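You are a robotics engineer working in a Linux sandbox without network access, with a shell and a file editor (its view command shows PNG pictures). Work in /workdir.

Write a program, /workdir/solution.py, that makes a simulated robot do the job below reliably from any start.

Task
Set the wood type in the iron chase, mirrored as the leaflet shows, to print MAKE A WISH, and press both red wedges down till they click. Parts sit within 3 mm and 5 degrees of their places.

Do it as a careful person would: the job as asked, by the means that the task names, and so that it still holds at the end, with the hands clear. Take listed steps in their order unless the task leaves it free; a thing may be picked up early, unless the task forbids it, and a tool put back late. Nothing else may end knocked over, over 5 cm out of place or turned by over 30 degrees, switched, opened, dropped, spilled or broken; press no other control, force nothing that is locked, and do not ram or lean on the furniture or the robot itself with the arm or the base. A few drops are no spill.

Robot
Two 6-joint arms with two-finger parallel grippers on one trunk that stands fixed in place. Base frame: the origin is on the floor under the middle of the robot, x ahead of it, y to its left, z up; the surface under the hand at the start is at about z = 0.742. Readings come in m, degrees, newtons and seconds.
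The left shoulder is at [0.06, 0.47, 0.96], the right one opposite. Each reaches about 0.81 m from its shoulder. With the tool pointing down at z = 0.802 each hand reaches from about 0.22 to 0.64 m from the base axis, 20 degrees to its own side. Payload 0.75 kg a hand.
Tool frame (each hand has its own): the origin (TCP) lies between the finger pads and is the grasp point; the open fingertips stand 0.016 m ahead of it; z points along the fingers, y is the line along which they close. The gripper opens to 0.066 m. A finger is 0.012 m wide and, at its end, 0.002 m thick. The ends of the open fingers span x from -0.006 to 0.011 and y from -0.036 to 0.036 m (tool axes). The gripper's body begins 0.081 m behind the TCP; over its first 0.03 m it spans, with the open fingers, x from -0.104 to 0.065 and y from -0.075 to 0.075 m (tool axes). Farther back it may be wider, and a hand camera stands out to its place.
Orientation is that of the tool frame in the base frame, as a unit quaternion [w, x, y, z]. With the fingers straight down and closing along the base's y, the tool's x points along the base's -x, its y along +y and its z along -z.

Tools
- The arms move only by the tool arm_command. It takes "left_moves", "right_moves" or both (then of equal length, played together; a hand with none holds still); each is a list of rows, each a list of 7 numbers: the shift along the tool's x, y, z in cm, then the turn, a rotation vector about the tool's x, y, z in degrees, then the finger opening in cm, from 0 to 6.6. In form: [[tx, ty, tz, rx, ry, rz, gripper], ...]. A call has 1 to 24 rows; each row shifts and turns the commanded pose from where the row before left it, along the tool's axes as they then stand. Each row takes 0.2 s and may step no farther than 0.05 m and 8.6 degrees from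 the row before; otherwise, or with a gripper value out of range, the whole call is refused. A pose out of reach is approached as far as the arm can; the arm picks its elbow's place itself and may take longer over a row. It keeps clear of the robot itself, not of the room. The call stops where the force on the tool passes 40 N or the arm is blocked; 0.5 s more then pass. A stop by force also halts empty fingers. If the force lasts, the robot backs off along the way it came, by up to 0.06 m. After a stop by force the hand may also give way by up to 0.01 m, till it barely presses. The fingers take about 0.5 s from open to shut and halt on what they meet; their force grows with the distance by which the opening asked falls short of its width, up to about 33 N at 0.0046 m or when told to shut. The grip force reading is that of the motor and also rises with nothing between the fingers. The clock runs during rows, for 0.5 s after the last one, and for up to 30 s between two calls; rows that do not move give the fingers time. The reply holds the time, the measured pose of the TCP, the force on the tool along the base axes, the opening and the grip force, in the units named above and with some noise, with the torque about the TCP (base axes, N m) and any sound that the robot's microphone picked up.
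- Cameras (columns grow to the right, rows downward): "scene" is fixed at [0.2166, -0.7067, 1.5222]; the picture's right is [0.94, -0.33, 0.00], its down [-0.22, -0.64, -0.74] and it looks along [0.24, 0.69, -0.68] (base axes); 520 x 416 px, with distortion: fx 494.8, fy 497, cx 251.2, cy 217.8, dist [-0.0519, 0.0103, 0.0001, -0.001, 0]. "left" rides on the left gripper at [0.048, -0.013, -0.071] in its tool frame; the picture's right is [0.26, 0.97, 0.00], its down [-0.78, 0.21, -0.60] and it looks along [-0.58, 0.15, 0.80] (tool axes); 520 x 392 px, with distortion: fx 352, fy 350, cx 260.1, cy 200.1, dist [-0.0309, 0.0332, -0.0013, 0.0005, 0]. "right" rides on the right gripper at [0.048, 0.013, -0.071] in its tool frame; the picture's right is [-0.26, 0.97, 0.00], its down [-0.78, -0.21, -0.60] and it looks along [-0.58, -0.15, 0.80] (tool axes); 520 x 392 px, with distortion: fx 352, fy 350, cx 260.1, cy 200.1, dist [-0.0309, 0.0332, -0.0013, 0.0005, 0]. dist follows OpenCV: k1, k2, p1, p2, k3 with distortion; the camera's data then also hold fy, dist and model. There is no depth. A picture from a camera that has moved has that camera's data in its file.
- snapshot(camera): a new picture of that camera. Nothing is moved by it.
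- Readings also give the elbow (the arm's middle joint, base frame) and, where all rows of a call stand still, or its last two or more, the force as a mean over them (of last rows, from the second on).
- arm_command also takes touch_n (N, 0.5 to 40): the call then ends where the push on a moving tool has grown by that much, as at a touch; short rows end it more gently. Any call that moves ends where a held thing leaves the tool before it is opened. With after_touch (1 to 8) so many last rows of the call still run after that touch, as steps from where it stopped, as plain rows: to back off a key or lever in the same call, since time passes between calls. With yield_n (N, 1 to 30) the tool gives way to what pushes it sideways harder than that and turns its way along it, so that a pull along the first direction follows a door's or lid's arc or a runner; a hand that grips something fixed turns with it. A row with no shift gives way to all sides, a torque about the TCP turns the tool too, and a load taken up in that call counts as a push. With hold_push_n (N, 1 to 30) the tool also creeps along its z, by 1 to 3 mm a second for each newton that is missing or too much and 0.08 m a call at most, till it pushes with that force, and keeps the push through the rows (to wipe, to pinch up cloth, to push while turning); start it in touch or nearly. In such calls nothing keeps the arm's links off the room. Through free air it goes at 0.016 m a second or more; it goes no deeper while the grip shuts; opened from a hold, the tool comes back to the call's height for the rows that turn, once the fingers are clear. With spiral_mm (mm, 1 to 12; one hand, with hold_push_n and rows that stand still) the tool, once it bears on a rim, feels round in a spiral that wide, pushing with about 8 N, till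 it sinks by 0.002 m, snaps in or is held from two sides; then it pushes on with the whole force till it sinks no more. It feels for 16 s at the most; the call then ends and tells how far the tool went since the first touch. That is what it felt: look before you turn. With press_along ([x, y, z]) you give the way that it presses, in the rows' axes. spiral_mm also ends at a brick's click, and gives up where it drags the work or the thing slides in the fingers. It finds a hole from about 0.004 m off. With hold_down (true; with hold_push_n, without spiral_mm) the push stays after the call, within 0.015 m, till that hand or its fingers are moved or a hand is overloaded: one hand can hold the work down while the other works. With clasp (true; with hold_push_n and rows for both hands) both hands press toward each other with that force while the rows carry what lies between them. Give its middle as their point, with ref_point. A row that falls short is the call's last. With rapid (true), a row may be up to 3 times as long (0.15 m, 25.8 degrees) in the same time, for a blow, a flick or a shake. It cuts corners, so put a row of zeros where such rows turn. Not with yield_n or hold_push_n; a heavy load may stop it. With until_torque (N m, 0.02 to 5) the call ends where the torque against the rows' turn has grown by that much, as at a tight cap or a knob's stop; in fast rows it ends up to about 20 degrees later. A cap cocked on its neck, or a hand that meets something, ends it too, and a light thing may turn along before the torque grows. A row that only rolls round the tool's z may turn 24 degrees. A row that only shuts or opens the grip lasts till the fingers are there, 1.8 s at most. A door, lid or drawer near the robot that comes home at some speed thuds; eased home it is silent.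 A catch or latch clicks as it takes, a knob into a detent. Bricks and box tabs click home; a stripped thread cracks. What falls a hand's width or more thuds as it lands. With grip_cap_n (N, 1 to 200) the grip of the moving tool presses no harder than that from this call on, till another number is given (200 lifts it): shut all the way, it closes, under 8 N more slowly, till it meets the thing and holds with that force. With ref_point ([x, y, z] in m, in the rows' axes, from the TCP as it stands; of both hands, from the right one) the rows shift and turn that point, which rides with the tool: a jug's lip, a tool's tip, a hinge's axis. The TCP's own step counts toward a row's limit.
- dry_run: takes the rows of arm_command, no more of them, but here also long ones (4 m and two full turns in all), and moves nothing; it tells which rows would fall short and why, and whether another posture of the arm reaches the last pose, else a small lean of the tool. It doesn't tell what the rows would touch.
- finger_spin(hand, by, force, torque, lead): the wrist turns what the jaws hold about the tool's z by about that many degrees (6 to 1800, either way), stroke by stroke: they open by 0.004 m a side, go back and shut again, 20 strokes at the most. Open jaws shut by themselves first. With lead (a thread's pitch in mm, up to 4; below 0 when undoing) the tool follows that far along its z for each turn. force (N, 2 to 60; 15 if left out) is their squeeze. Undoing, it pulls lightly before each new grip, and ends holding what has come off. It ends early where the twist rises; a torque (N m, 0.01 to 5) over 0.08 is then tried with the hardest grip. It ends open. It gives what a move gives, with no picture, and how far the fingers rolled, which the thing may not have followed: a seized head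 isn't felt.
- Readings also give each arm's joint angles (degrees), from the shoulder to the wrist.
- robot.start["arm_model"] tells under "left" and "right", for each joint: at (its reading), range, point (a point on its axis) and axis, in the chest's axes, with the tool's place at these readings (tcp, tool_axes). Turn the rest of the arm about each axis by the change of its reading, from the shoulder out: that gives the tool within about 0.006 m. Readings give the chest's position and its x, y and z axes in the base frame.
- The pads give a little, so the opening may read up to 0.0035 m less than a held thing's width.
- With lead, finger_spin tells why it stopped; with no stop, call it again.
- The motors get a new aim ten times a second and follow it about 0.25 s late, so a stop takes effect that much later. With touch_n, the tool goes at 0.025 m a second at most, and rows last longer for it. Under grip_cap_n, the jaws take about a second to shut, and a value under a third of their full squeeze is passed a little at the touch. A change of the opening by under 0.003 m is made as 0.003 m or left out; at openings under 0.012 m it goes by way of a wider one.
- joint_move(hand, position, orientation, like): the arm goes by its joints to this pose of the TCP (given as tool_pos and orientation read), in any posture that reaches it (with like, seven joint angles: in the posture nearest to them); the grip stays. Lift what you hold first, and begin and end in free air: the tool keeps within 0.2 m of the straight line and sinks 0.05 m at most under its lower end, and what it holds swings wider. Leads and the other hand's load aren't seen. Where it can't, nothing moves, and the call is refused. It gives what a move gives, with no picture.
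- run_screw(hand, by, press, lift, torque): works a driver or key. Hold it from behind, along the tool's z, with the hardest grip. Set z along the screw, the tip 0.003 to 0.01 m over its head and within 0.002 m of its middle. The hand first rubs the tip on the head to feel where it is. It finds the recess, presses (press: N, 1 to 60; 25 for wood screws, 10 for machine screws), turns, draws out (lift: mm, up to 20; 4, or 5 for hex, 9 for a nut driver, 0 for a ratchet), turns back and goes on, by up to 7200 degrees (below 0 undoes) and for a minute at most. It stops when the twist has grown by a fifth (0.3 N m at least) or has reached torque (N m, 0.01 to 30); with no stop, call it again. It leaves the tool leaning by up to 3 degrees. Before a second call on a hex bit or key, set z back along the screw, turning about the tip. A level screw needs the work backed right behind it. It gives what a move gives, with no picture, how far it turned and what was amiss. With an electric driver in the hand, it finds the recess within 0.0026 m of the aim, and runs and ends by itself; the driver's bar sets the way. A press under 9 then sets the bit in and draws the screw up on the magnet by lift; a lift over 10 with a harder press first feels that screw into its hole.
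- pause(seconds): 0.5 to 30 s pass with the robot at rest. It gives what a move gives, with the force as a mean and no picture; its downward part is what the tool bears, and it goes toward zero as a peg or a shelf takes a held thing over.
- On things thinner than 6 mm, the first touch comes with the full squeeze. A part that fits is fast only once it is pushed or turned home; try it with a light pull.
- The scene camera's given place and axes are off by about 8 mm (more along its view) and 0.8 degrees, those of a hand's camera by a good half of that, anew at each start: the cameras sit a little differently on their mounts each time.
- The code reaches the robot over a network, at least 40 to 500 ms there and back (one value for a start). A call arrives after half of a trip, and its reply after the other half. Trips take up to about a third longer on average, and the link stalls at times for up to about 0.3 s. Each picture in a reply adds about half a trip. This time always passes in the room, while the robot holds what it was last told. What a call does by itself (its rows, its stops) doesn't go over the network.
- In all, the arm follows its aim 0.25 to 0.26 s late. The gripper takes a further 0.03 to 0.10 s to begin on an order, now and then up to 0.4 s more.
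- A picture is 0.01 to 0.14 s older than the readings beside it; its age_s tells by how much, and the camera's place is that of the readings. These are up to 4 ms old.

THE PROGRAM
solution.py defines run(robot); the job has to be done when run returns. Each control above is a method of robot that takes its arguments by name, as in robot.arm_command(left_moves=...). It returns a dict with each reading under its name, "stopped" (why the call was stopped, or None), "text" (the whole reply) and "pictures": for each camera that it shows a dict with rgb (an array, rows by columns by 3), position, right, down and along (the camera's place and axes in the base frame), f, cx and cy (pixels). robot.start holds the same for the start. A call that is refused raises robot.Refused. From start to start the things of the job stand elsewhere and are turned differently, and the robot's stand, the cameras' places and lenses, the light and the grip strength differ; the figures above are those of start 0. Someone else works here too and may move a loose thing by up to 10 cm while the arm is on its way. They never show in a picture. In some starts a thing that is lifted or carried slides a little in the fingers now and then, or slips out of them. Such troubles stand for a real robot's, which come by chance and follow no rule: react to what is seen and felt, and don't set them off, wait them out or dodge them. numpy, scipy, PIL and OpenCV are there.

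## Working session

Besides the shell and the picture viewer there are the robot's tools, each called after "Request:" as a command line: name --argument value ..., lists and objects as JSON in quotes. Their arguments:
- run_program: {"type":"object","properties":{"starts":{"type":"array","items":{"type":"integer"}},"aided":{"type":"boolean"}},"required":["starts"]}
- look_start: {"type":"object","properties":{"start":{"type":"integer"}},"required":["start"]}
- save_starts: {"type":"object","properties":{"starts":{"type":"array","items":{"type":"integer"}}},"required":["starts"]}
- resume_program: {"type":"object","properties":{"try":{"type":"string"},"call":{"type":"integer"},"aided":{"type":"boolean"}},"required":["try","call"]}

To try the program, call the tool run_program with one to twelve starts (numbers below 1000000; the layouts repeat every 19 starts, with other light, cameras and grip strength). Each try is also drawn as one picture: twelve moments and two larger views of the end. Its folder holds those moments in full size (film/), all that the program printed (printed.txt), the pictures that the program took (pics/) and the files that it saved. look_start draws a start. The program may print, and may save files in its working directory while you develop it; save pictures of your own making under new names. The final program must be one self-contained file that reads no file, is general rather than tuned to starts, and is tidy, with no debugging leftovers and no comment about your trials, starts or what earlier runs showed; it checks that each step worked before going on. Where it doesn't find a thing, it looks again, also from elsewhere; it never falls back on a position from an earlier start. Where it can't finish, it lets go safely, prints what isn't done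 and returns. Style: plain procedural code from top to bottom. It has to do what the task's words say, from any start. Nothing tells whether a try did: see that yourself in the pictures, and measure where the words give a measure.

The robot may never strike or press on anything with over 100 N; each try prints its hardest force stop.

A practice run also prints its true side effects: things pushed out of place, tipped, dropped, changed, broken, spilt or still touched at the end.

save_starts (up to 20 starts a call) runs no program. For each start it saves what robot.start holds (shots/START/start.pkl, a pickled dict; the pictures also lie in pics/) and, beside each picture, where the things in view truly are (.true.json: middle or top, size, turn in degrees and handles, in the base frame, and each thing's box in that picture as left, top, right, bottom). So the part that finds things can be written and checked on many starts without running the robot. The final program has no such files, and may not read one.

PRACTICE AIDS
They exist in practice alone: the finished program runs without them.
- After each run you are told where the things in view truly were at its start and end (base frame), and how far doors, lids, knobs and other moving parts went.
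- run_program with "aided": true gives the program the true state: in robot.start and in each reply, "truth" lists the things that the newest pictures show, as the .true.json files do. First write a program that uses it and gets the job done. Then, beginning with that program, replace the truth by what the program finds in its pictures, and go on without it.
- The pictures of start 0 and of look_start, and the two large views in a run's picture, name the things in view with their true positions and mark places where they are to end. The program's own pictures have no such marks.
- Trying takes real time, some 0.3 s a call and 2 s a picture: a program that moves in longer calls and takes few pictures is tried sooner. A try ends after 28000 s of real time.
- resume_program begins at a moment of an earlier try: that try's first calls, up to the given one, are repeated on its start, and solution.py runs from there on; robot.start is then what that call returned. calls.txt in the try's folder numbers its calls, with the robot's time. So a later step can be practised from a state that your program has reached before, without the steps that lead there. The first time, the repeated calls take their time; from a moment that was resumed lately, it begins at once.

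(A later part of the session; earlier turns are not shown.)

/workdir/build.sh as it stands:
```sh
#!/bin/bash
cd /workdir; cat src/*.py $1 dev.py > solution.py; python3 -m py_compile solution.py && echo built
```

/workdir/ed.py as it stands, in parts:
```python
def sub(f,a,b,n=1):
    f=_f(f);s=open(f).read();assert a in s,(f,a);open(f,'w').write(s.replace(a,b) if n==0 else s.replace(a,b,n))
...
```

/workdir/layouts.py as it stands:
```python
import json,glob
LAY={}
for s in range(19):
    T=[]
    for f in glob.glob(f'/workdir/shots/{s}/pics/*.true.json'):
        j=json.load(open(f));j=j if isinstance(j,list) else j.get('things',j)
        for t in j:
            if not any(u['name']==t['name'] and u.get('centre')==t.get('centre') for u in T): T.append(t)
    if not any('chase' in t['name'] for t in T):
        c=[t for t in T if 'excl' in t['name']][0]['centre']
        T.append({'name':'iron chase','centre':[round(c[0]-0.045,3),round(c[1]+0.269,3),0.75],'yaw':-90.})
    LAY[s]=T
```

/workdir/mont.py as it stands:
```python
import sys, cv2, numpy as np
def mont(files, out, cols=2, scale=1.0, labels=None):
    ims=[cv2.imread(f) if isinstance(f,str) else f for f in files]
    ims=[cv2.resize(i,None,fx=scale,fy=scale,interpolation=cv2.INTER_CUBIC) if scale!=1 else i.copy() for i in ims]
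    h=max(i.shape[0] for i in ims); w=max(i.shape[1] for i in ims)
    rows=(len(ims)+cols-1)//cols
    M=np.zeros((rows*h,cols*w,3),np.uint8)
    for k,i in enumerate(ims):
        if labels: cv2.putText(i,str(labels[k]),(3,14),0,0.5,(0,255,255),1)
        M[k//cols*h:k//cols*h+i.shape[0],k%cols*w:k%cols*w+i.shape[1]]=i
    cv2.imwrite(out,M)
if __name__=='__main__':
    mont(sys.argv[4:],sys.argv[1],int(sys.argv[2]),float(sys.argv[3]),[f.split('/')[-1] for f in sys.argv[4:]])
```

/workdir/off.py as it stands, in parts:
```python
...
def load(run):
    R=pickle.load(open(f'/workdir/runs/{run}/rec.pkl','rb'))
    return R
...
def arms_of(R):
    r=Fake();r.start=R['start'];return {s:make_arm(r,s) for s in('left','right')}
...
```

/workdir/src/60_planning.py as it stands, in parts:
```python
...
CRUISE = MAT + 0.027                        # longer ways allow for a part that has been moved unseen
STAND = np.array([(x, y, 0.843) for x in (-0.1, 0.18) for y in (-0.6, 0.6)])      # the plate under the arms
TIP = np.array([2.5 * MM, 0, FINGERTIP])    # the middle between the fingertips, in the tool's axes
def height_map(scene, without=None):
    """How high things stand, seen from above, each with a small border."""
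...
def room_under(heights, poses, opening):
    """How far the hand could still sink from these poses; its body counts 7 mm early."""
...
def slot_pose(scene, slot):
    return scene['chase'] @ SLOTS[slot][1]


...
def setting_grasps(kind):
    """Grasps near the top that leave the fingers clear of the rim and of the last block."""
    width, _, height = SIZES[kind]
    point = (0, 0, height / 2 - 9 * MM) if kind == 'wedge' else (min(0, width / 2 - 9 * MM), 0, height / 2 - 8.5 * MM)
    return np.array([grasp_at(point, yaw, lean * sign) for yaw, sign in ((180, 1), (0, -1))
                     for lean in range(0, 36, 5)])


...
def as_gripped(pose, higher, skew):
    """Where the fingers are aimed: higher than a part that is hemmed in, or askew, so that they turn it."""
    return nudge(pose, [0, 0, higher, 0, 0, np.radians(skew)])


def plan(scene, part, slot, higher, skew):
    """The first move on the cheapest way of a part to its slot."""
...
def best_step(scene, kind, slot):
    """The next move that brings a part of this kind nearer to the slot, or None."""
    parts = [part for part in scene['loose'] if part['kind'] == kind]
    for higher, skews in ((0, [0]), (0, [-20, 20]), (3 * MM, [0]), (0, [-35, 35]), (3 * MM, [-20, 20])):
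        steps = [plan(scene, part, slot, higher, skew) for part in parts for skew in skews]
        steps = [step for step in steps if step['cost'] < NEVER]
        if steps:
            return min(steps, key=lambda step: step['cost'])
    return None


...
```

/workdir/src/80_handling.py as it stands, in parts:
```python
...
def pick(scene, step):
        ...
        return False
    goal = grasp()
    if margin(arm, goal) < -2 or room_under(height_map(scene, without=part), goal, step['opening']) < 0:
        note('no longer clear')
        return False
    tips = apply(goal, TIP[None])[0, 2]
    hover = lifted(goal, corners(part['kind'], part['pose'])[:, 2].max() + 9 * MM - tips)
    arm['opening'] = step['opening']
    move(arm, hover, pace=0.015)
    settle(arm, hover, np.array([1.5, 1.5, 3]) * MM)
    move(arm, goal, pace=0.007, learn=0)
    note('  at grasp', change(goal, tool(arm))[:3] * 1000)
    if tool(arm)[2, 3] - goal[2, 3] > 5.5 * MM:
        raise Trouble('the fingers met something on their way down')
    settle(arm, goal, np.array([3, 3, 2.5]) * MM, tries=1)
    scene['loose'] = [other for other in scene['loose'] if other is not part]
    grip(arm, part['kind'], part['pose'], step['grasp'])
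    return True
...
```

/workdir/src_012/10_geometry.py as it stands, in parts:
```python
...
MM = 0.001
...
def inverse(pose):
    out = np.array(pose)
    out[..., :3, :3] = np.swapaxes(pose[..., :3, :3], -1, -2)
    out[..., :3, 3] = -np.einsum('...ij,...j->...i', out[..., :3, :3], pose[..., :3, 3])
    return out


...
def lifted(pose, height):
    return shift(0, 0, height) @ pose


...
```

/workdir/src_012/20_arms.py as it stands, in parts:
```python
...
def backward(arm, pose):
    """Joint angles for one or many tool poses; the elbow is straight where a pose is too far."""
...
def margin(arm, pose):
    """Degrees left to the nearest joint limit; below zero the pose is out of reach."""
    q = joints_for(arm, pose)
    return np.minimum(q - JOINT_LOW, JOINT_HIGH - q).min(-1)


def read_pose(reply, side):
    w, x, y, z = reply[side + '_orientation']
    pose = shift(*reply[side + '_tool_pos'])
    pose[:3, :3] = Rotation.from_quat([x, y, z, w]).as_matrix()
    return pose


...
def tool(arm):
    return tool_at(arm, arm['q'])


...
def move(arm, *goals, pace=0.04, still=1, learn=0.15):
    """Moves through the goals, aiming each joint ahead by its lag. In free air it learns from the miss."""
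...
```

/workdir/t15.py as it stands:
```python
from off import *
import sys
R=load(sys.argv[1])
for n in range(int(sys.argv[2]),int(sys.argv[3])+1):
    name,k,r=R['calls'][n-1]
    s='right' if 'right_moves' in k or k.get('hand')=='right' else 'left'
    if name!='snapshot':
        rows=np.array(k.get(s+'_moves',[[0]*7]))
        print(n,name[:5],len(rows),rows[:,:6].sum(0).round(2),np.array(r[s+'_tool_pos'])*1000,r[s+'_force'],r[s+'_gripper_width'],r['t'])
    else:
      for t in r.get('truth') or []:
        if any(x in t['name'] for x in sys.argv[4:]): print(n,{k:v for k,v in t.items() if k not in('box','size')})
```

View /workdir/v/a.png

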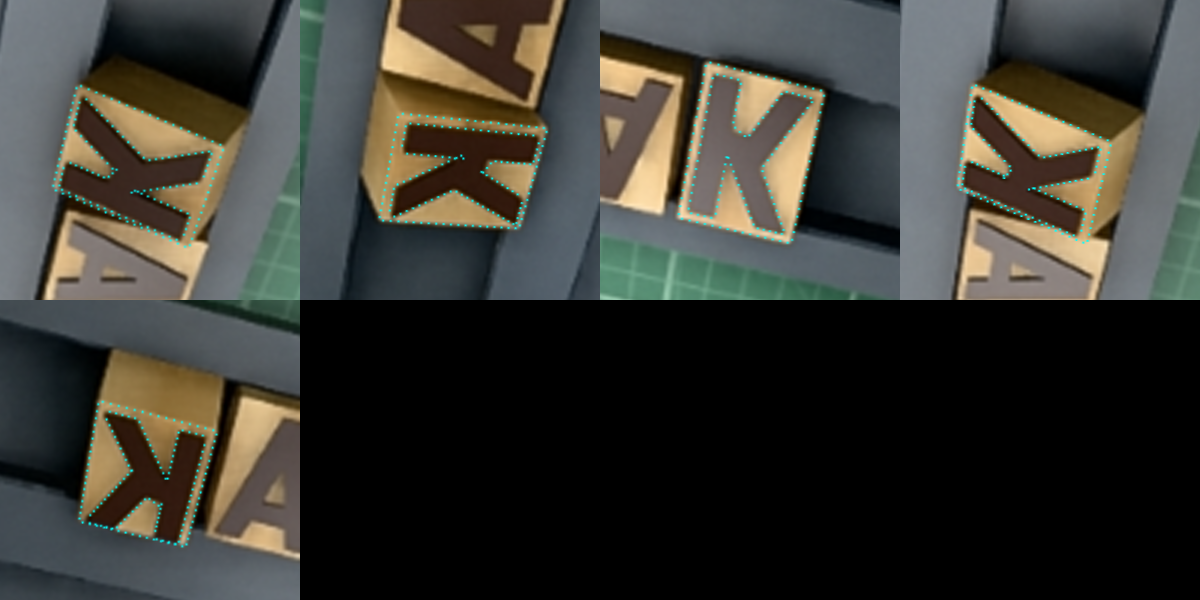

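```bash
cd /workdir; sed -n 1,200p off.py; cat tplan.py | head -50
```

```text
# offline helpers
import pickle,glob,sys,time,os
for _f in sorted(glob.glob('/workdir/src/*.py')): exec(compile(open(_f).read(),_f,'exec'))
from mont import mont
np.set_printoptions(precision=2,suppress=True,linewidth=170)
def note(*a): print(*a)
def keep(*a): pass
def bgr(a): return np.ascontiguousarray(a[...,::-1])
def rgb_of(run,n,c,R=None):
    R=R or load(run)
    if n==0: return cv2.imread(f'/workdir/runs/{run}/pics/000_{c}.png')[...,::-1].copy()
    fs=sorted([f for f in glob.glob(f'/workdir/runs/{run}/pics/*.png') if not os.path.basename(f).startswith('000_')],key=lambda f:int(os.path.basename(f).split('_')[0]))
    k=sum(len(x[2].get('pictures',{})) for x in R['calls'][:n-1])
    assert fs[k].endswith(c+'.png'),(fs[k],c)
    return cv2.imread(fs[k])[...,::-1].copy()
def load(run):
    R=pickle.load(open(f'/workdir/runs/{run}/rec.pkl','rb'))
    return R
def views(run,tag='view'):
    R=load(run);out=[]
    for n,t,v in R['notes']:
        if t==tag:
            v=dict(v);v['n']=n;v['rgb']=rgb_of(run,n,v['side'],R);out.append(v)
    return out
class Fake: pass
def arms_of(R):
    r=Fake();r.start=R['start'];return {s:make_arm(r,s) for s in('left','right')}
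def aims_of(R):
    A=arms_of(R);out=[]
    for n,(name,k,r) in enumerate(R['calls'],1):
        if name!='arm_command': continue
        for s,a in A.items():
            if s+'_moves' in k:
                qs=[]
                for w in k[s+'_moves']:
                    a['aim']=a['aim']@twist(np.r_[np.array(w[:3])/100,np.radians(w[3:6])]);qs.append(backward(a,a['aim']))
                q=backward(a,read_pose(r,s));out.append((n,s,np.array(qs),a['q'],q,r));a['q']=q
    return out
def posed(run,verbose=False):
    """views with poses from calibration on all grid views; cached"""
    f=f'/workdir/runs/{run}/posed.pkl'
    if os.path.exists(f) and not verbose: return pickle.load(open(f,'rb'))
    R=load(run);A=arms_of(R);V=views(run)
    for s,a in A.items():
        S=[]
        if s=='right': a['base']=shift(*change(shift(*A['left']['shoulder']),A['left']['base']@shift(*A['left']['shoulder']))[:3]*[1,1,0])
        for v in V:
            if v['side']!=s: continue
            place_view(a,v);o=pose_on_grid(v);v['grid']=o
            if o is None:
                if verbose: print(s,v['n'],'nogrid')
                continue
            d=change(v['pose'],o[0]);a['sightings'].append((v['q'],o[0],np.linalg.inv(np.linalg.cholesky(o[1]))))
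            calibrate(a);r=np.zeros(1)
            if verbose: print(s,v['n'],d[:3]*1000,np.degrees(d[3:]),np.sqrt(np.diag(o[1]))[:3]*1000,r[-1].round(1))
        for v in V:
            if v['side']==s: place_view(a,v)
        if verbose: print(s,'base',(apply(a['base'],a['shoulder'][None])[0]-a['shoulder'])*1000,a['offsets'])
        a.pop('robot')
    out=(V,A,R['start'].get('truth'))
    pickle.dump(out,open(f,'wb'));return out
def rect(v,pose,w,h,res):
    """picture of plane z=0 of pose; x right, y up"""
    X,Y=np.meshgrid(np.arange(-w/2,w/2,res)+res/2,-(np.arange(-h/2,h/2,res)+res/2))
    P=apply(pose,np.c_[X.ravel(),Y.ravel(),0*X.ravel()])
    u=pixels_of(v,P).astype(np.float32).reshape(*X.shape,2)
    return cv2.remap(v['rgb'],u[...,0],u[...,1],cv2.INTER_CUBIC)
def draw(v,items,scale=2,im=None):
    im=cv2.resize(bgr(v['rgb']),None,fx=scale,fy=scale,interpolation=cv2.INTER_CUBIC) if im is None else im
    for kind,pose in items:
        p=edge_contrast(v,edges_of(kind,top_axis(pose)),pose)[1]
        for u in p: cv2.circle(im,tuple(np.round(((u+0.5)*scale-0.5)*16).astype(int)),8,(255,255,0),-1,cv2.LINE_AA,4)
    return im
def crop(v,kind,pose,size=110,scale=3):
    c=pixels_of(v,pose[None,:3,3])[0]
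    return cv2.getRectSubPix(draw(v,[(kind,pose)],scale),(size*scale,size*scale),tuple(c*scale))
KIND={'blank spacer block':'spacer','star block':'star','exclamation mark block':'!','red wedge':'wedge','iron chase':'chase','type tray':'tray'}
def kind_of(n): return KIND.get(n) or (n.split()[1].upper() if n.startswith('letter') else None)
def frames(run):
    """views with the scene as believed when each was taken"""
    R=load(run);out=[];N=R['notes']
    fs=sorted([f for f in glob.glob(f'/workdir/runs/{run}/pics/*.png') if not os.path.basename(f).startswith('000_')],key=lambda f:int(os.path.basename(f).split('_')[0]))
    k=0
    for i,(n,t,v) in enumerate(N):
        if t=='view':
            v=dict(v);v['n']=n;v['file']=fs[k];k+=1;v['scene']=N[i+1][2];v['truth']=R['calls'][n-1][2].get('truth');place_view(v['scene']['arms'][v['side']],v)
            v['notes']=[(a,b) for m,a,b in N if m==n and a not in('view','scene')];out.append(v)
    return out
def ld(v):
    if 'rgb' not in v: v['rgb']=cv2.imread(v['file'])[...,::-1].copy()
    return v
def sheet(run,ns,out='v/a.png',cols=3,scale=1):
    F=[ld(v) for v in frames(run) if (ns(v) if callable(ns) else v['n'] in ns)];ims=[]
    for v in F:
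        sc=v['scene'];items=[(p['kind'],p['pose']) for p in sc['loose']+sc['set']]+[x for t,x in v['notes'] if t in('held','slot')]+[(k,sc[k]) for k in('chase',) if k in sc]
        ims.append(draw(v,items,scale))
    mont(ims,out,cols,labels=[v['n'] for v in F]);return F
exec(open('off.py').read());exec(open('layouts.py').read())
A=arms_of(load('005_start0'));rng=np.random.default_rng(int(sys.argv[1]))
def scene_of(T):
    c=[t for t in T if 'chase' in t['name']][0]['centre']
    sc={'arms':A,'chase':shift(*c)@turn('z',-90),'tray':shift(c[0]-0.02,c[1]-0.3,0.75)@turn('z',-90),'set':[],'loose':[]}
    for t in T:
        k=kind_of(t['name'])
        if k in WIDTHS: sc['loose'].append({'kind':k,'pose':shift(*t['centre'][:2],t['foot_top_z'][0]+0.0105)@turn('z',t['yaw'])})
        if k=='wedge': sc['loose'].append({'kind':k,'pose':shift(*t['centre'])@turn('z',t['yaw']+180)@RESTS[1]})
    return sc
ORDER=[(r,i) for r in(0,1) for i in range(6)]+[(0,6),(1,6)]
def pitch_of(T): return round(np.degrees(np.arcsin(T[2,0])))
if __name__=='__main__':
 for s in map(int,sys.argv[2:]):
    sc=scene_of(LAY[s]);out=[];t0=time.time();n=0
    for i in range(14):
        k=SLOTS[i][0];slot=slot_pose(sc,i);txt=k[:2]+':'
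        for it in range(5):
            st=best_step(sc,k,slot)
            if not st: txt+='FAIL';p=[p for p in sc['loose'] if p['kind']==k][0];break
            p=st['part'];n+=1
            txt+=f"{st['arm']['side'][0]}{pitch_of(p['pose']@st['grasp'])}"+('' if st['opening']-gripped_width(k,st['grasp'])>0.01 else 't')+(f"s{st['slack']}" if any(st['slack']) else '')
            if st['final']: break
            p['pose']=st['to']
        sc['loose']=[x for x in sc['loose'] if x is not p];sc['set'].append({'kind':k,'pose':slot});out.append(txt)
    print(s,n,round(time.time()-t0),*out)
```

```bash
cd /workdir; cat > t25.py <<'E'
from off import *
import copy
R=load('015_start12')
sc=[x for n,t,x in R['notes'] if t=='scene' and n<=212][-1]
print([(p['kind'],(p['pose'][:3,3]*1000).round(),round(p.get('support',0),2)) for p in sc['loose']],len(sc['set']))
K=[p for p in sc['loose'] if p['kind']=='K']
for p in K:
    print(p['pose'],inverse(slot_pose(sc,2))@p['pose'])
    h=height_map(sc,without=p)
    for hi in (0,3,5,7):
        P=as_gripped(p['pose'],hi*MM,0)@setting_grasps('K')
        print(hi,(room_under(h,P,0.042)*1000).round(1),margin(sc['arms']['left'],P).round())
        print(plan(sc,p,slot_pose(sc,2),hi*MM,0)['cost'])
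E
python3 t25.py
```

```text
[('I', array([ 285., -103.,  753.]), np.float64(0.79)), ('star', array([ 439., -192.,  763.]), np.float64(0.77)), ('W', array([450., -49., 763.]), np.float64(0.71)), ('H', array([327., 121., 753.]), np.float64(0.7)), ('wedge', array([ 313., -169.,  750.]), np.float64(0.66)), ('!', array([505., -49., 762.]), np.float64(0.74)), ('A', array([ 505., -173.,  763.]), np.float64(0.72)), ('E', array([369., -78., 763.]), np.float64(0.69)), ('S', array([505.,  13., 763.]), np.float64(0.74)), ('wedge', array([ 376., -219.,  760.]), np.float64(0.72)), ('spacer', array([299., -16., 753.]), np.float64(0.82))] 2
```

```bash
cd /workdir; sed -i 's/n<=212/n<=230/' t25.py; python3 t25.py
```

```text
[('I', array([ 285., -103.,  753.]), np.float64(0.79)), ('star', array([ 439., -192.,  763.]), np.float64(0.77)), ('W', array([450., -49., 763.]), np.float64(0.71)), ('H', array([327., 121., 753.]), np.float64(0.7)), ('wedge', array([ 313., -169.,  750.]), np.float64(0.66)), ('!', array([505., -49., 762.]), np.float64(0.74)), ('A', array([ 505., -173.,  763.]), np.float64(0.72)), ('E', array([369., -78., 763.]), np.float64(0.69)), ('S', array([505.,  13., 763.]), np.float64(0.74)), ('wedge', array([ 376., -219.,  760.]), np.float64(0.72)), ('spacer', array([299., -16., 753.]), np.float64(0.82)), ('K', array([488., 215., 762.]), np.float64(0.64))] 2
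[[ 0.    0.94 -0.34  0.49]
 [-1.    0.    0.    0.21]
 [ 0.    0.34  0.94  0.76]
 [ 0.    0.    0.    1.  ]] [[ 1.    0.   -0.01 -0.  ]
 [-0.01  0.94 -0.34 -0.  ]
 [ 0.    0.34  0.94  0.01]
 [ 0.    0.    0.    1.  ]]
0 [-1.9 -2.3 -2.7 -3.1 -3.5 -3.9 -4.3 -4.6 -1.9 -2.3 -2.7 -3.1 -3.5 -3.9 -4.3 -4.6] [18. 12.  8.  5.  4.  6. 10. 15. 18. 13.  8.  5.  5.  6. 10. 15.]
1000.4038957956582
3 [ 1.1  0.7  0.3 -0.1 -0.5 -0.9 -1.3 -1.6  1.1  0.7  0.3 -0.1 -0.5 -0.9 -1.3 -1.6] [18. 13.  8.  5.  5.  7. 10. 15. 18. 13.  9.  6.  5.  7. 10. 15.]
1000.4038957956582
5 [3.1 2.7 2.3 1.9 1.5 1.1 0.7 0.4 3.1 2.7 2.3 1.9 1.5 1.1 0.7 0.4] [18. 13.  8.  6.  5.  7. 11. 15. 19. 13.  9.  6.  5.  7. 10. 15.]
4.398806116776714
7 [5.1 4.7 4.3 3.9 3.5 3.1 2.7 2.4 5.1 4.7 4.3 3.9 3.5 3.1 2.7 2.4] [18. 13.  9.  6.  5.  7. 11. 15. 19. 14.  9.  6.  5.  7. 10. 15.]
2.2688986117148606
```

```bash
cd /workdir; grep -h "out of reach, app" runs/01[2-5]_*/log.txt | cut -c1-260; sed -n '/^\[52[0-9]\]/,/^\[56[0-9]\]/p' runs/015_start13/log.txt | grep -v "again\|settle" | cut -c1-160; python3 t15.py 015_start13 525 530; python3 t15.py 015_start13 541 545;python3 t15.py 015_start7 566 570
```

```text
[679]    >> arm_command None ["left hand out of reach, approached as far as the arm can: row 2 (row 2: the arm would meet the robot's body; short by 0.003 m and 0.0 degrees)"]
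[529]    >> arm_command None ["right hand out of reach, approached as far as the arm can: row 1 (row 1: the arm would meet the robot's body; short by 0.006 m and 1.0 degrees)"]
[544]    >> arm_command None ["right hand out of reach, approached as far as the arm can: row 5 (row 5: the arm would meet the robot's body; short by 0.014 m and 0.0 degrees)"]
[569]    >> arm_command None ["left hand out of reach, approached as far as the arm can: row 2 (row 2: the arm would meet the robot's body; short by 0.003 m and 0.0 degrees)"]
[522] taper [0.67, 0.54]
[522] STEP wedge right  6.3 (0, 0) [ 341.2 -149.8  750. ] -> [339.8  89.6 757. ]
[529]    >> arm_command None ["right hand out of reach, approached as far as the arm can: row 1 (row 1: the arm would meet the robot's body; short by 0.006 m an
[529] TROUBLE the right arm stopped: out of reach
[529] STEP wedge right  6.5 (0, 0) [ 341.2 -149.8  750. ] -> [339.8 -30.4 757. ]
[539]   at grasp [-0.1 -0.9 -0.8]
[540]   width 31.8 33.0
[544]    >> arm_command None ["right hand out of reach, approached as far as the arm can: row 5 (row 5: the arm would meet the robot's body; short by 0.014 m an
[544] TROUBLE the right arm stopped: out of reach
[550]   load 0.41 0 [ 0.  0. -0.  0. -0. -0.]
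[551]   put [ 0.5 -0.3 -0.3] 11.720934201546518
525 arm_c 24 [   1.49   -2.02    1.05   -8.28  -27.42 -183.66] [ 322.6 -116.3  883.1] [3.8, 10.4, -3.5] 0.0567 909.2
526 arm_c 11 [  0.44   1.48  -0.24  11.28  -3.44 -74.2 ] [ 315.5 -130.1  884.2] [3.5, 10.0, -3.2] 0.0567 912.0
527 arm_c 6 [-4.32 -0.01  4.57 -0.62 -0.74 -0.61] [ 313.8 -129.3  831. ] [-0.2, 2.4, 3.5] 0.0567 913.7
529 arm_c 6 [-1.1  -0.05  5.61  0.14  0.03  0.43] [ 313.4 -130.2  829. ] [-0.6, 1.6, 2.6] 0.0468 914.7
530 arm_c 2 [0. 0. 0. 0. 0. 0.] [ 313.4 -130.   828.8] [0.1, 0.4, 2.4] 0.0567 916.5
541 arm_c 7 [-9.23 -0.02 -7.31 -0.33 -0.76  0.66] [ 341.2 -131.6  866.4] [0.8, -0.7, -6.8] 0.0318 934.9
542 arm_c 24 [  -6.67    0.02    0.15   -3.33   -1.14 -179.7 ] [338.5 -10.3 870.3] [-4.4, -11.4, 1.5] 0.0318 940.3
543 arm_c 1 [0. 0. 0. 0. 0. 0.] [338.5 -10.2 870.4] [-2.9, -11.1, 1.8] 0.0318 941.1
544 arm_c 8 [-5.56 -0.06  6.81  0.22 -0.04  0.19] [338.7 -10.5 819.8] [0.2, 2.1, 2.7] 0.0318 942.6
545 joint 1 [0 0 0 0 0 0] [338.4 -10.7 818.6] [-0.8, -2.8, -1.9] 0.0318 943.5
566 arm_c 2 [0. 0. 0. 0. 0. 0.] [405.  -44.2 772.2] [0.2, 1.0, 2.3] 0.0318 1105.0
567 arm_c 4 [-5.74  0.11 -4.47 -0.36 -0.95  0.53] [405.5 -44.7 828.8] [9.1, -9.6, -7.9] 0.0318 1106.7
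568 arm_c 18 [  8.53 -16.05  -6.03   1.89  74.49  92.74] [341.2 160.8 828.5] [3.2, -8.2, -4.7] 0.0318 1111.2
569 arm_c 6 [-3.56 -0.44  4.51  0.96 -0.7   0.18] [339.7 161.1 814. ] [0.0, -0.9, 4.0] 0.0318 1112.6
570 joint 1 [0 0 0 0 0 0] [339.4 161.3 813.3] [-0.3, 0.7, -2.3] 0.0318 1113.7
```

```bash
cd /workdir; cat > t26.py <<'E'
from off import *
bad=[];good=[]
for d in sorted(glob.glob('runs/01[0-5]_*')):
    try: R=load(d[5:])
    except Exception: continue
    A=arms_of(R)
    for n,(name,k,r) in enumerate(R['calls'],1):
        if name!='arm_command': continue
        s='right' if 'right_moves' in k else 'left'
        P=read_pose(r,s);a=A[s];w=P[:3,3]-a['links'][2]*P[:3,2]
        row=np.r_[P[:3,3],w,P[:3,0],backward(a,P)]
        if "robot's body" in r['text']: bad.append(row);print(d,n,s,row)
        else: good.append(row)
G=np.array(good);print(A['left']['links'])
print(G[np.argsort(G[:,3])[:25]])
E
python3 t26.py
```

```text
runs/010_start13 417 right [  0.32  -0.09   0.83   0.19  -0.09   0.98   0.76   0.04   0.65  71.33  39.1   97.77 -59.24  44.97 -66.66]
runs/010_start13 433 right [  0.34   0.03   0.82   0.21   0.03   0.97   0.76   0.03   0.65  73.35  58.08  62.13 -48.25  56.43 -81.85]Traceback (most recent call last):
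  File "/workdir/t26.py", line 6, in <module>
    A=arms_of(R)
  File "/workdir/off.py", line 27, in arms_of
    r=Fake();r.start=R['start'];return {s:make_arm(r,s) for s in('left','right')}
                                          ~~~~~~~~^^^^^
  File "/workdir/src/20_arms.py", line 83, in make_arm
    'given mount': inverse(start) @ camera_reading(robot.start['pictures'][side]),
                                                   ~~~~~~~~~~~~~~~~~~~~~~~^^^^^^
KeyError: 'right'
```

```bash
cd /workdir; sed -i 's/    try: R=load(d\[5:\])/    try: R=load(d[5:]);A=arms_of(R)/; /^    A=arms_of(R)$/d' t26.py; python3 t26.py; python3 -c "
import pickle;R=pickle.load(open('runs/015_start7/rec.pkl','rb'));print(R['start'].keys());print(R['start']['arm_model']['left'])"
```

```text
runs/010_start13 417 right [  0.32  -0.09   0.83   0.19  -0.09   0.98   0.76   0.04   0.65  71.33  39.1   97.77 -59.24  44.97 -66.66]
runs/010_start13 433 right [  0.34   0.03   0.82   0.21   0.03   0.97   0.76   0.03   0.65  73.35  58.08  62.13 -48.25  56.43 -81.85]
runs/014_start6 679 left [  0.34   0.03   0.79   0.21   0.03   0.94   0.75  -0.     0.66 -71.42  52.47  80.41  57.88  47.28  68.13]
runs/015_start13 529 right [  0.31  -0.13   0.83   0.19  -0.14   0.98   0.76   0.04   0.64  69.5   33.46 107.52 -63.99  41.31 -62.49]
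runs/015_start13 544 right [  0.34  -0.01   0.82   0.21  -0.01   0.97   0.76   0.03   0.65  71.84  51.35  75.28 -51.76  50.9  -77.3 ]
runs/015_start7 569 left [  0.34   0.16   0.81   0.21   0.17   0.97   0.78   0.05   0.62 -63.08  33.48 111.36  69.77  35.7   55.53]
[0.31 0.3  0.2 ]
[[   0.31   -0.09    0.89    0.16   -0.09    1.02   -0.64   -0.03   -0.77   75.69   32.08   99.31  -65.     54.71  116.47]
 [   0.31   -0.09    0.89    0.16   -0.09    1.02   -0.64   -0.03   -0.77   75.67   32.06   99.3   -64.98   54.71  116.42]
 [   0.31   -0.09    0.8     0.16   -0.09    0.93   -0.64   -0.03   -0.77   75.65   45.05  100.22  -75.22   49.73  133.45]
 [   0.31   -0.13    0.8     0.16   -0.14    0.93   -0.65   -0.04   -0.76   73.81   41.16  109.66  -81.48   47.12  139.67]
 [   0.31   -0.13    0.89    0.16   -0.13    1.02   -0.64   -0.04   -0.77   73.83   26.97  108.56  -69.02   51.45  120.58]
 [   0.31   -0.13    0.89    0.16   -0.13    1.02   -0.64   -0.04   -0.77   73.8    26.93  108.47  -68.86   51.38  120.26]
 [   0.31    0.09    0.82    0.16    0.08    0.95   -0.67   -0.06   -0.74  -75.12   43.04   97.59   66.89   51.84 -129.12]
 [   0.31    0.09    0.83    0.16    0.08    0.96   -0.67   -0.06   -0.74  -75.12   41.31   97.56   65.08   52.73 -126.8 ]
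 [   0.31    0.09    0.83    0.16    0.09    0.96   -0.66   -0.05   -0.75  -75.01   41.15   97.78   66.91   52.85 -127.31]
 [   0.31    0.09    0.78    0.16    0.09    0.91   -0.66   -0.04   -0.75  -74.91   49.08   97.28   72.14   50.37 -135.8 ]
 [   0.32   -0.09    0.81    0.17   -0.09    0.94   -0.63    0.02   -0.78   74.3    44.78   97.57  -72.5    52.61  131.18]
 [   0.32   -0.09    0.84    0.17   -0.09    0.97   -0.63    0.02   -0.78   74.28   40.89   97.64  -69.29   53.97  126.3 ]
 [   0.32   -0.09    0.81    0.17   -0.08    0.94   -0.63    0.02   -0.77   74.34   45.31   96.74  -71.06   53.05  130.32]
 [   0.32   -0.09    0.81    0.17   -0.08    0.94   -0.63    0.02   -0.78   74.31   45.15   96.62  -71.29   53.2   130.45]
 [   0.32   -0.09    0.84    0.17   -0.08    0.97   -0.63    0.02   -0.78   74.34   41.46   96.53  -68.09   54.93  125.67]
 [   0.32   -0.09    0.84    0.17   -0.08    0.97   -0.63    0.03   -0.78   74.33   41.56   96.43  -68.31   54.85  126.  ]
 [   0.31    0.11    0.85    0.17    0.04    0.97   -0.57   -0.28   -0.77  -75.79   46.26   85.11   51.57   73.56 -129.28]
 [   0.32   -0.09    0.81    0.17   -0.09    0.94   -0.63    0.01   -0.78   74.06   44.99   97.36  -71.87   52.9   130.3 ]
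 [   0.32   -0.09    0.84    0.17   -0.09    0.97   -0.63    0.01   -0.78   74.03   40.94   97.55  -69.22   53.87  125.78]
 [   0.31    0.11    0.86    0.17    0.04    0.98   -0.57   -0.28   -0.77  -75.8    45.15   84.4    51.07   74.89 -127.97]
 [   0.31   -0.13    0.89    0.18   -0.14    1.04    0.76    0.04    0.65   69.7    24.87  105.81  -55.01   46.87  -75.  ]
 [   0.31   -0.13    0.83    0.18   -0.13    0.98    0.76    0.04    0.65   69.62   33.31  107.44  -64.26   41.55  -62.3 ]
 [   0.31   -0.13    0.83    0.19   -0.14    0.98    0.76    0.04    0.64   69.5    33.49  107.53  -64.08   41.23  -62.25]
 [   0.31   -0.09    0.88    0.19   -0.09    1.04    0.76    0.04    0.65   71.62   31.7    96.23  -52.85   49.81  -76.16]
 [   0.31   -0.09    0.83    0.19   -0.09    0.98    0.76    0.04    0.65   71.62   38.51   97.73  -58.92   45.3   -67.07]]
dict_keys(['stopped', 'text', 't', 'left_tool_pos', 'left_orientation', 'left_force', 'left_ft_torque', 'left_gripper_width', 'left_gripper_force', 'left_joint angles', 'left_elbow', 'right_tool_pos', 'right_orientation', 'right_force', 'right_ft_torque', 'right_gripper_width', 'right_gripper_force', 'right_joint angles', 'right_elbow', 'chest position', 'chest axes', 'truth', 'pictures', 'arm_model'])
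{'at': [60.99, 19.44, 0.0, 64.46, -0.02, 97.04, 60.76], 'range': [[-175.0, 175.0], [-104.0, 70.0], [0.0, 0.0], [2.0, 178.0], [-175.0, 175.0], [-105.0, 126.0], [-175.0, 175.0]], 'point': [[0.06, 0.47, -0.048], [0.06, 0.47, 0.0], [0.06, 0.47, 0.0], [0.1356, 0.3336, 0.2631], [0.2321, 0.1597, 0.2843], [0.2803, 0.0727, 0.295], [0.2795, 0.0742, 0.1903]], 'axis': [[0.0, 0.0, -1.0], [0.8745, 0.4849, 0.0], [0.0, 0.0, 0.0], [0.8745, 0.4849, 0.0], [-0.4822, 0.8696, -0.1063], [0.8745, 0.485, 0.0003], [0.0076, -0.0144, 0.9999]], 'slides': [False, False, False, False, False, False, False], 'tcp': [0.2789, 0.0756, 0.0953], 'tool_axes': [[-1.0, 0.0032, 0.0069], [0.0033, 0.9999, 0.0144], [-0.0068, 0.0144, -0.9999]]}
```

```bash
cd /workdir; cat >> t26.py <<'E'
def corner(rows,back):
    z=(rows[:,:3]-rows[:,3:6])/0.2;y=np.cross(z,rows[:,6:9])
    c=np.stack([rows[:,:3]-0.104*rows[:,6:9]-back*z+s*0.0*y for s in(-1,1)],1)
    return c[np.arange(len(c)),c[:,:,0].argmin(1)]
print('bad');print(corner(np.array(bad),0.115).round(3).__repr__() if 0 else (corner(np.array(bad),0.115)*1000).round())
C=corner(G,0.115);m=(C[:,2]<0.85)&(C[:,0]<0.215);print('good');print((C[m][np.argsort(C[m][:,0])]*1000).round()[:40])
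E
python3 t26.py | sed -n '/^bad/,$p'
```

```text
bad
[[ 163.  -96.  846.]
 [ 185.   25.  839.]
 [ 186.   30.  810.]
 [ 160. -138.  850.]
 [ 185.  -16.  840.]
 [ 187.  159.  839.]]
good
[[ 160. -137.  850.]
 [ 163.  -95.  847.]
 [ 185.   30.  811.]
 [ 190.  141.  806.]
 [ 190.  142.  790.]
 [ 190.  141.  790.]
 [ 191.  141.  825.]
 [ 191.  141.  825.]
 [ 191.  140.  838.]
 [ 191.   23.  837.]
 [ 192.   22.  803.]
 [ 193.   21.  820.]
 [ 193.    5.  842.]
 [ 193.   23.  787.]
 [ 193.   23.  787.]
 [ 194.   42.  837.]
 [ 194.    5.  811.]
 [ 194.    5.  844.]
 [ 194.    5.  811.]
 [ 194.   41.  805.]
 [ 194.    4.  827.]
 [ 194.   43.  823.]
 [ 194.   43.  789.]
 [ 194.   42.  789.]
 [ 195.    4.  826.]
 [ 195.    7.  847.]
 [ 196.    7.  813.]
 [ 196.    7.  813.]
 [ 199.  127.  802.]
 [ 199.  126.  827.]
 [ 201.  128.  841.]
 [ 201.  127.  807.]
 [ 201.  127.  841.]
 [ 202.  127.  807.]
 [ 205. -130.  834.]
 [ 206.  -68.  833.]
 [ 206.  -84.  833.]
 [ 207.  -67.  833.]
 [ 208.  -86.  833.]
 [ 211.  105.  837.]]
```

```bash
cd /workdir; cp -r src src_015; cat ed.py; python3 - <<'E'
from ed import *
sub(60,"for x in (-0.1, 0.18) for y","for x in (-0.1, 0.191) for y")
sub(60,"""    for higher, skews in ((0, [0]), (0, [-20, 20]), (3 * MM, [0]), (0, [-35, 35]), (3 * MM, [-20, 20])):
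        steps = [plan(scene, part, slot, higher, skew) for part in parts for skew in skews]""",
"""    for higher, skews in ((0, [0]), (0, [-20, 20]), (3, [0]), (0, [-35, 35]), (3, [-20, 20]), (5.5, [0])):
        steps = [plan(scene, part, slot, higher * MM, skew) for part in parts for skew in skews]""")
sub(80,"    move(arm, hover, pace=0.015)\n","    move(arm, lifted(hover, max(0, tool(arm)[2, 3] - hover[2, 3] - 0.01)), hover, pace=0.015)\n")
E
head -c 600 layouts.py; (python3 tplan.py 1 0 1 2 3 4 5 6 7 8 9 > v/p1.txt &  python3 tplan.py 1 10 11 12 13 14 15 16 17 18 > v/p2.txt; wait); cat v/p1.txt v/p2.txt | cut -c1-260
```

```text
def sub(f,a,b,n=1):
    f=_f(f);s=open(f).read();assert a in s,(f,a);open(f,'w').write(s.replace(a,b) if n==0 else s.replace(a,b,n))
def between(f,a,b,new):
    f=_f(f);s=open(f).read();i=s.index(a);j=s.index(b,i) if b else len(s);open(f,'w').write(s[:i]+new+s[j:])
def _f(f):
    import glob
    return glob.glob(f'/workdir/src/{f}_*.py')[0] if isinstance(f,int) else f
import json,glob
LAY={}
for s in range(19):
    T=[]
    for f in glob.glob(f'/workdir/shots/{s}/pics/*.true.json'):
        j=json.load(open(f));j=j if isinstance(j,list) else j.get('things',j)
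        for t in j:
            if not any(u['name']==t['name'] and u.get('centre')==t.get('centre') for u in T): T.append(t)
    if not any('chase' in t['name'] for t in T):
        c=[t for t in T if 'excl' in t['name']][0]['centre']
        T.append({'name':'iron chase','centre':[round(c[0]-0.045,3),round(c[1]+0.269,3),0.75],'yaw':-90.})
    LAY[s]=T
0 28 3 M:r10l0 A:l10l5 K:r10l0 E:r10l0 sp:r0l0 A:r10l0 st:l0 W:r10l0 I:r10l0 S:r30l0 H:l5 !:r10l0 we:r0r40l10 we:r0r40l0
1 28 3 M:r10l5 A:l10l5 K:r0l5 E:r10l10 sp:r0l5 A:r10l0 st:r0l5 W:r0l5 I:l15 S:r30l10 H:l0 !:r10l0 we:r0r40l10 we:r0r40l0
2 23 3 M:r20l5 A:l0 K:r10l0 E:l20 sp:l5 A:r10l0 st:l-10 W:r10l0 I:l-15 S:l15 H:l0 !:l30l0 we:l0l40l0 we:r0r40l0
3 27 3 M:r10l10 A:r10l5 K:r10l5 E:r10l5 sp:r10l5 A:r10l5 st:r10l5 W:l35 I:r10l5 S:r20l5 H:l0 !:r10l0 we:r-50l0 we:r10r40l0
4 23 3 M:r30l5 A:l0 K:l-15 E:l0 sp:r0l10 A:r20l0 st:l0 W:l35 I:r10l5 S:l35 H:l5 !:l40s(0.0, -20)l0 we:r20l-50l5 we:r10r40l0
5 25 2 M:r20l15 A:l30l10 K:r20l5 E:r20l5 sp:l20 A:r10l15 st:r0l15 W:r-10l15 I:l30 S:r-50l0 H:l0 !:r20l0 we:r40l5 we:r-50l0
6 26 3 M:r10l5 A:l0 K:r10l5 E:l20 sp:r10l0 A:r10l5 st:r10l0 W:r10l0 I:r10l5 S:l10 H:l0 !:r10l0 we:r0r-50l0 we:r0r-50l0
7 27 2 M:r10l15 A:l10l5 K:r0l0 E:l0t sp:r0l5 A:r10l0 st:r0l5 W:r10l0 I:r0l5 S:r30l10 H:l0 !:r10l0 we:r40l10 we:r0r40l0
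8 22 3 M:r20l10 A:l0 K:l0 E:l0 sp:l30 A:r10l10 st:r0l10 W:l0 I:l5 S:l15 H:l0 !:l30l0 we:r0l-50l0 we:r0r40l0
9 24 3 M:r10l5 A:l0 K:r10l0 E:r0l0 sp:l5 A:r10l0 st:l35 W:l30 I:r10l0 S:l25 H:l0 !:r20l0 we:r0r40l5 we:r0r40l5
10 27 3 M:r10l15 A:l10l0 K:r10l10 E:r10l10 sp:r10l10 A:r10l10 st:r10l10 W:l0 I:r0l5 S:r30l10 H:l0l0 !:r10l0 we:r-50l5 we:r-50l5
11 24 3 M:r20l0 A:l0 K:l20l0 E:r10l0 sp:l5 A:r10l10 st:l5 W:l-15 I:l20l0 S:l15 H:l0 !:l30l0 we:l0l40l0 we:r0r40l0
12 24 3 M:r10l5 A:l0 K:r10l0 E:l15 sp:l5 A:r10l0 st:r0l0 W:l20l5 I:l20 S:l25 H:l0 !:r20l0 we:r0r40l5 we:r0r40l5
13 25 3 M:r30l5 A:l0 K:r10l5 E:r10l5 sp:l5 A:r20l5 st:l30 W:r0l10 I:r10l5 S:l35 H:l5 !:l40s(0.0, -20)l0 we:r0r40l0 we:r0r40l0
14 26 3 M:r10l0 A:l0 K:r10l0 E:r0l10 sp:l5 A:r10l0 st:r0l10 W:r0l10 I:r0l10 S:l25 H:l0 !:r20l0 we:l0l40l0 we:r0r40l5
15 29 3 M:r10l10 A:l10l5 K:r10l0 E:r10l0 sp:r10l0 A:r10l0 st:r10l0 W:r10l0 I:r10l0 S:r30l0 H:l5 !:r10l0 we:r0r40l10 we:r0r40l0
16 24 3 M:r20l0 A:l0 K:r0l15 E:l0 sp:l5 A:r20l0 st:r0l5 W:l0 I:r10l0 S:l15 H:l0 !:l30l0 we:r0l-50l0 we:r0r40l0
17 22 2 M:r20l0 A:l0 K:l25 E:r0l5 sp:l5 A:r10l0 st:l0 W:l0 I:r-40tl0 S:l15 H:l0 !:l30l0 we:r40l0 we:r0r40l0
18 27 2 M:r0l15 A:r10l10 K:r0l5 E:r0l5 sp:l20 A:r0l5 st:r0l5 W:r0l5 I:r10l5 S:r20l0 H:l5 !:r10l0 we:r-50l0 we:r10r40l0
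```

```bash
cd /workdir; ./build.sh; grep -c INJECTED solution.py
```

```text
built
0
```

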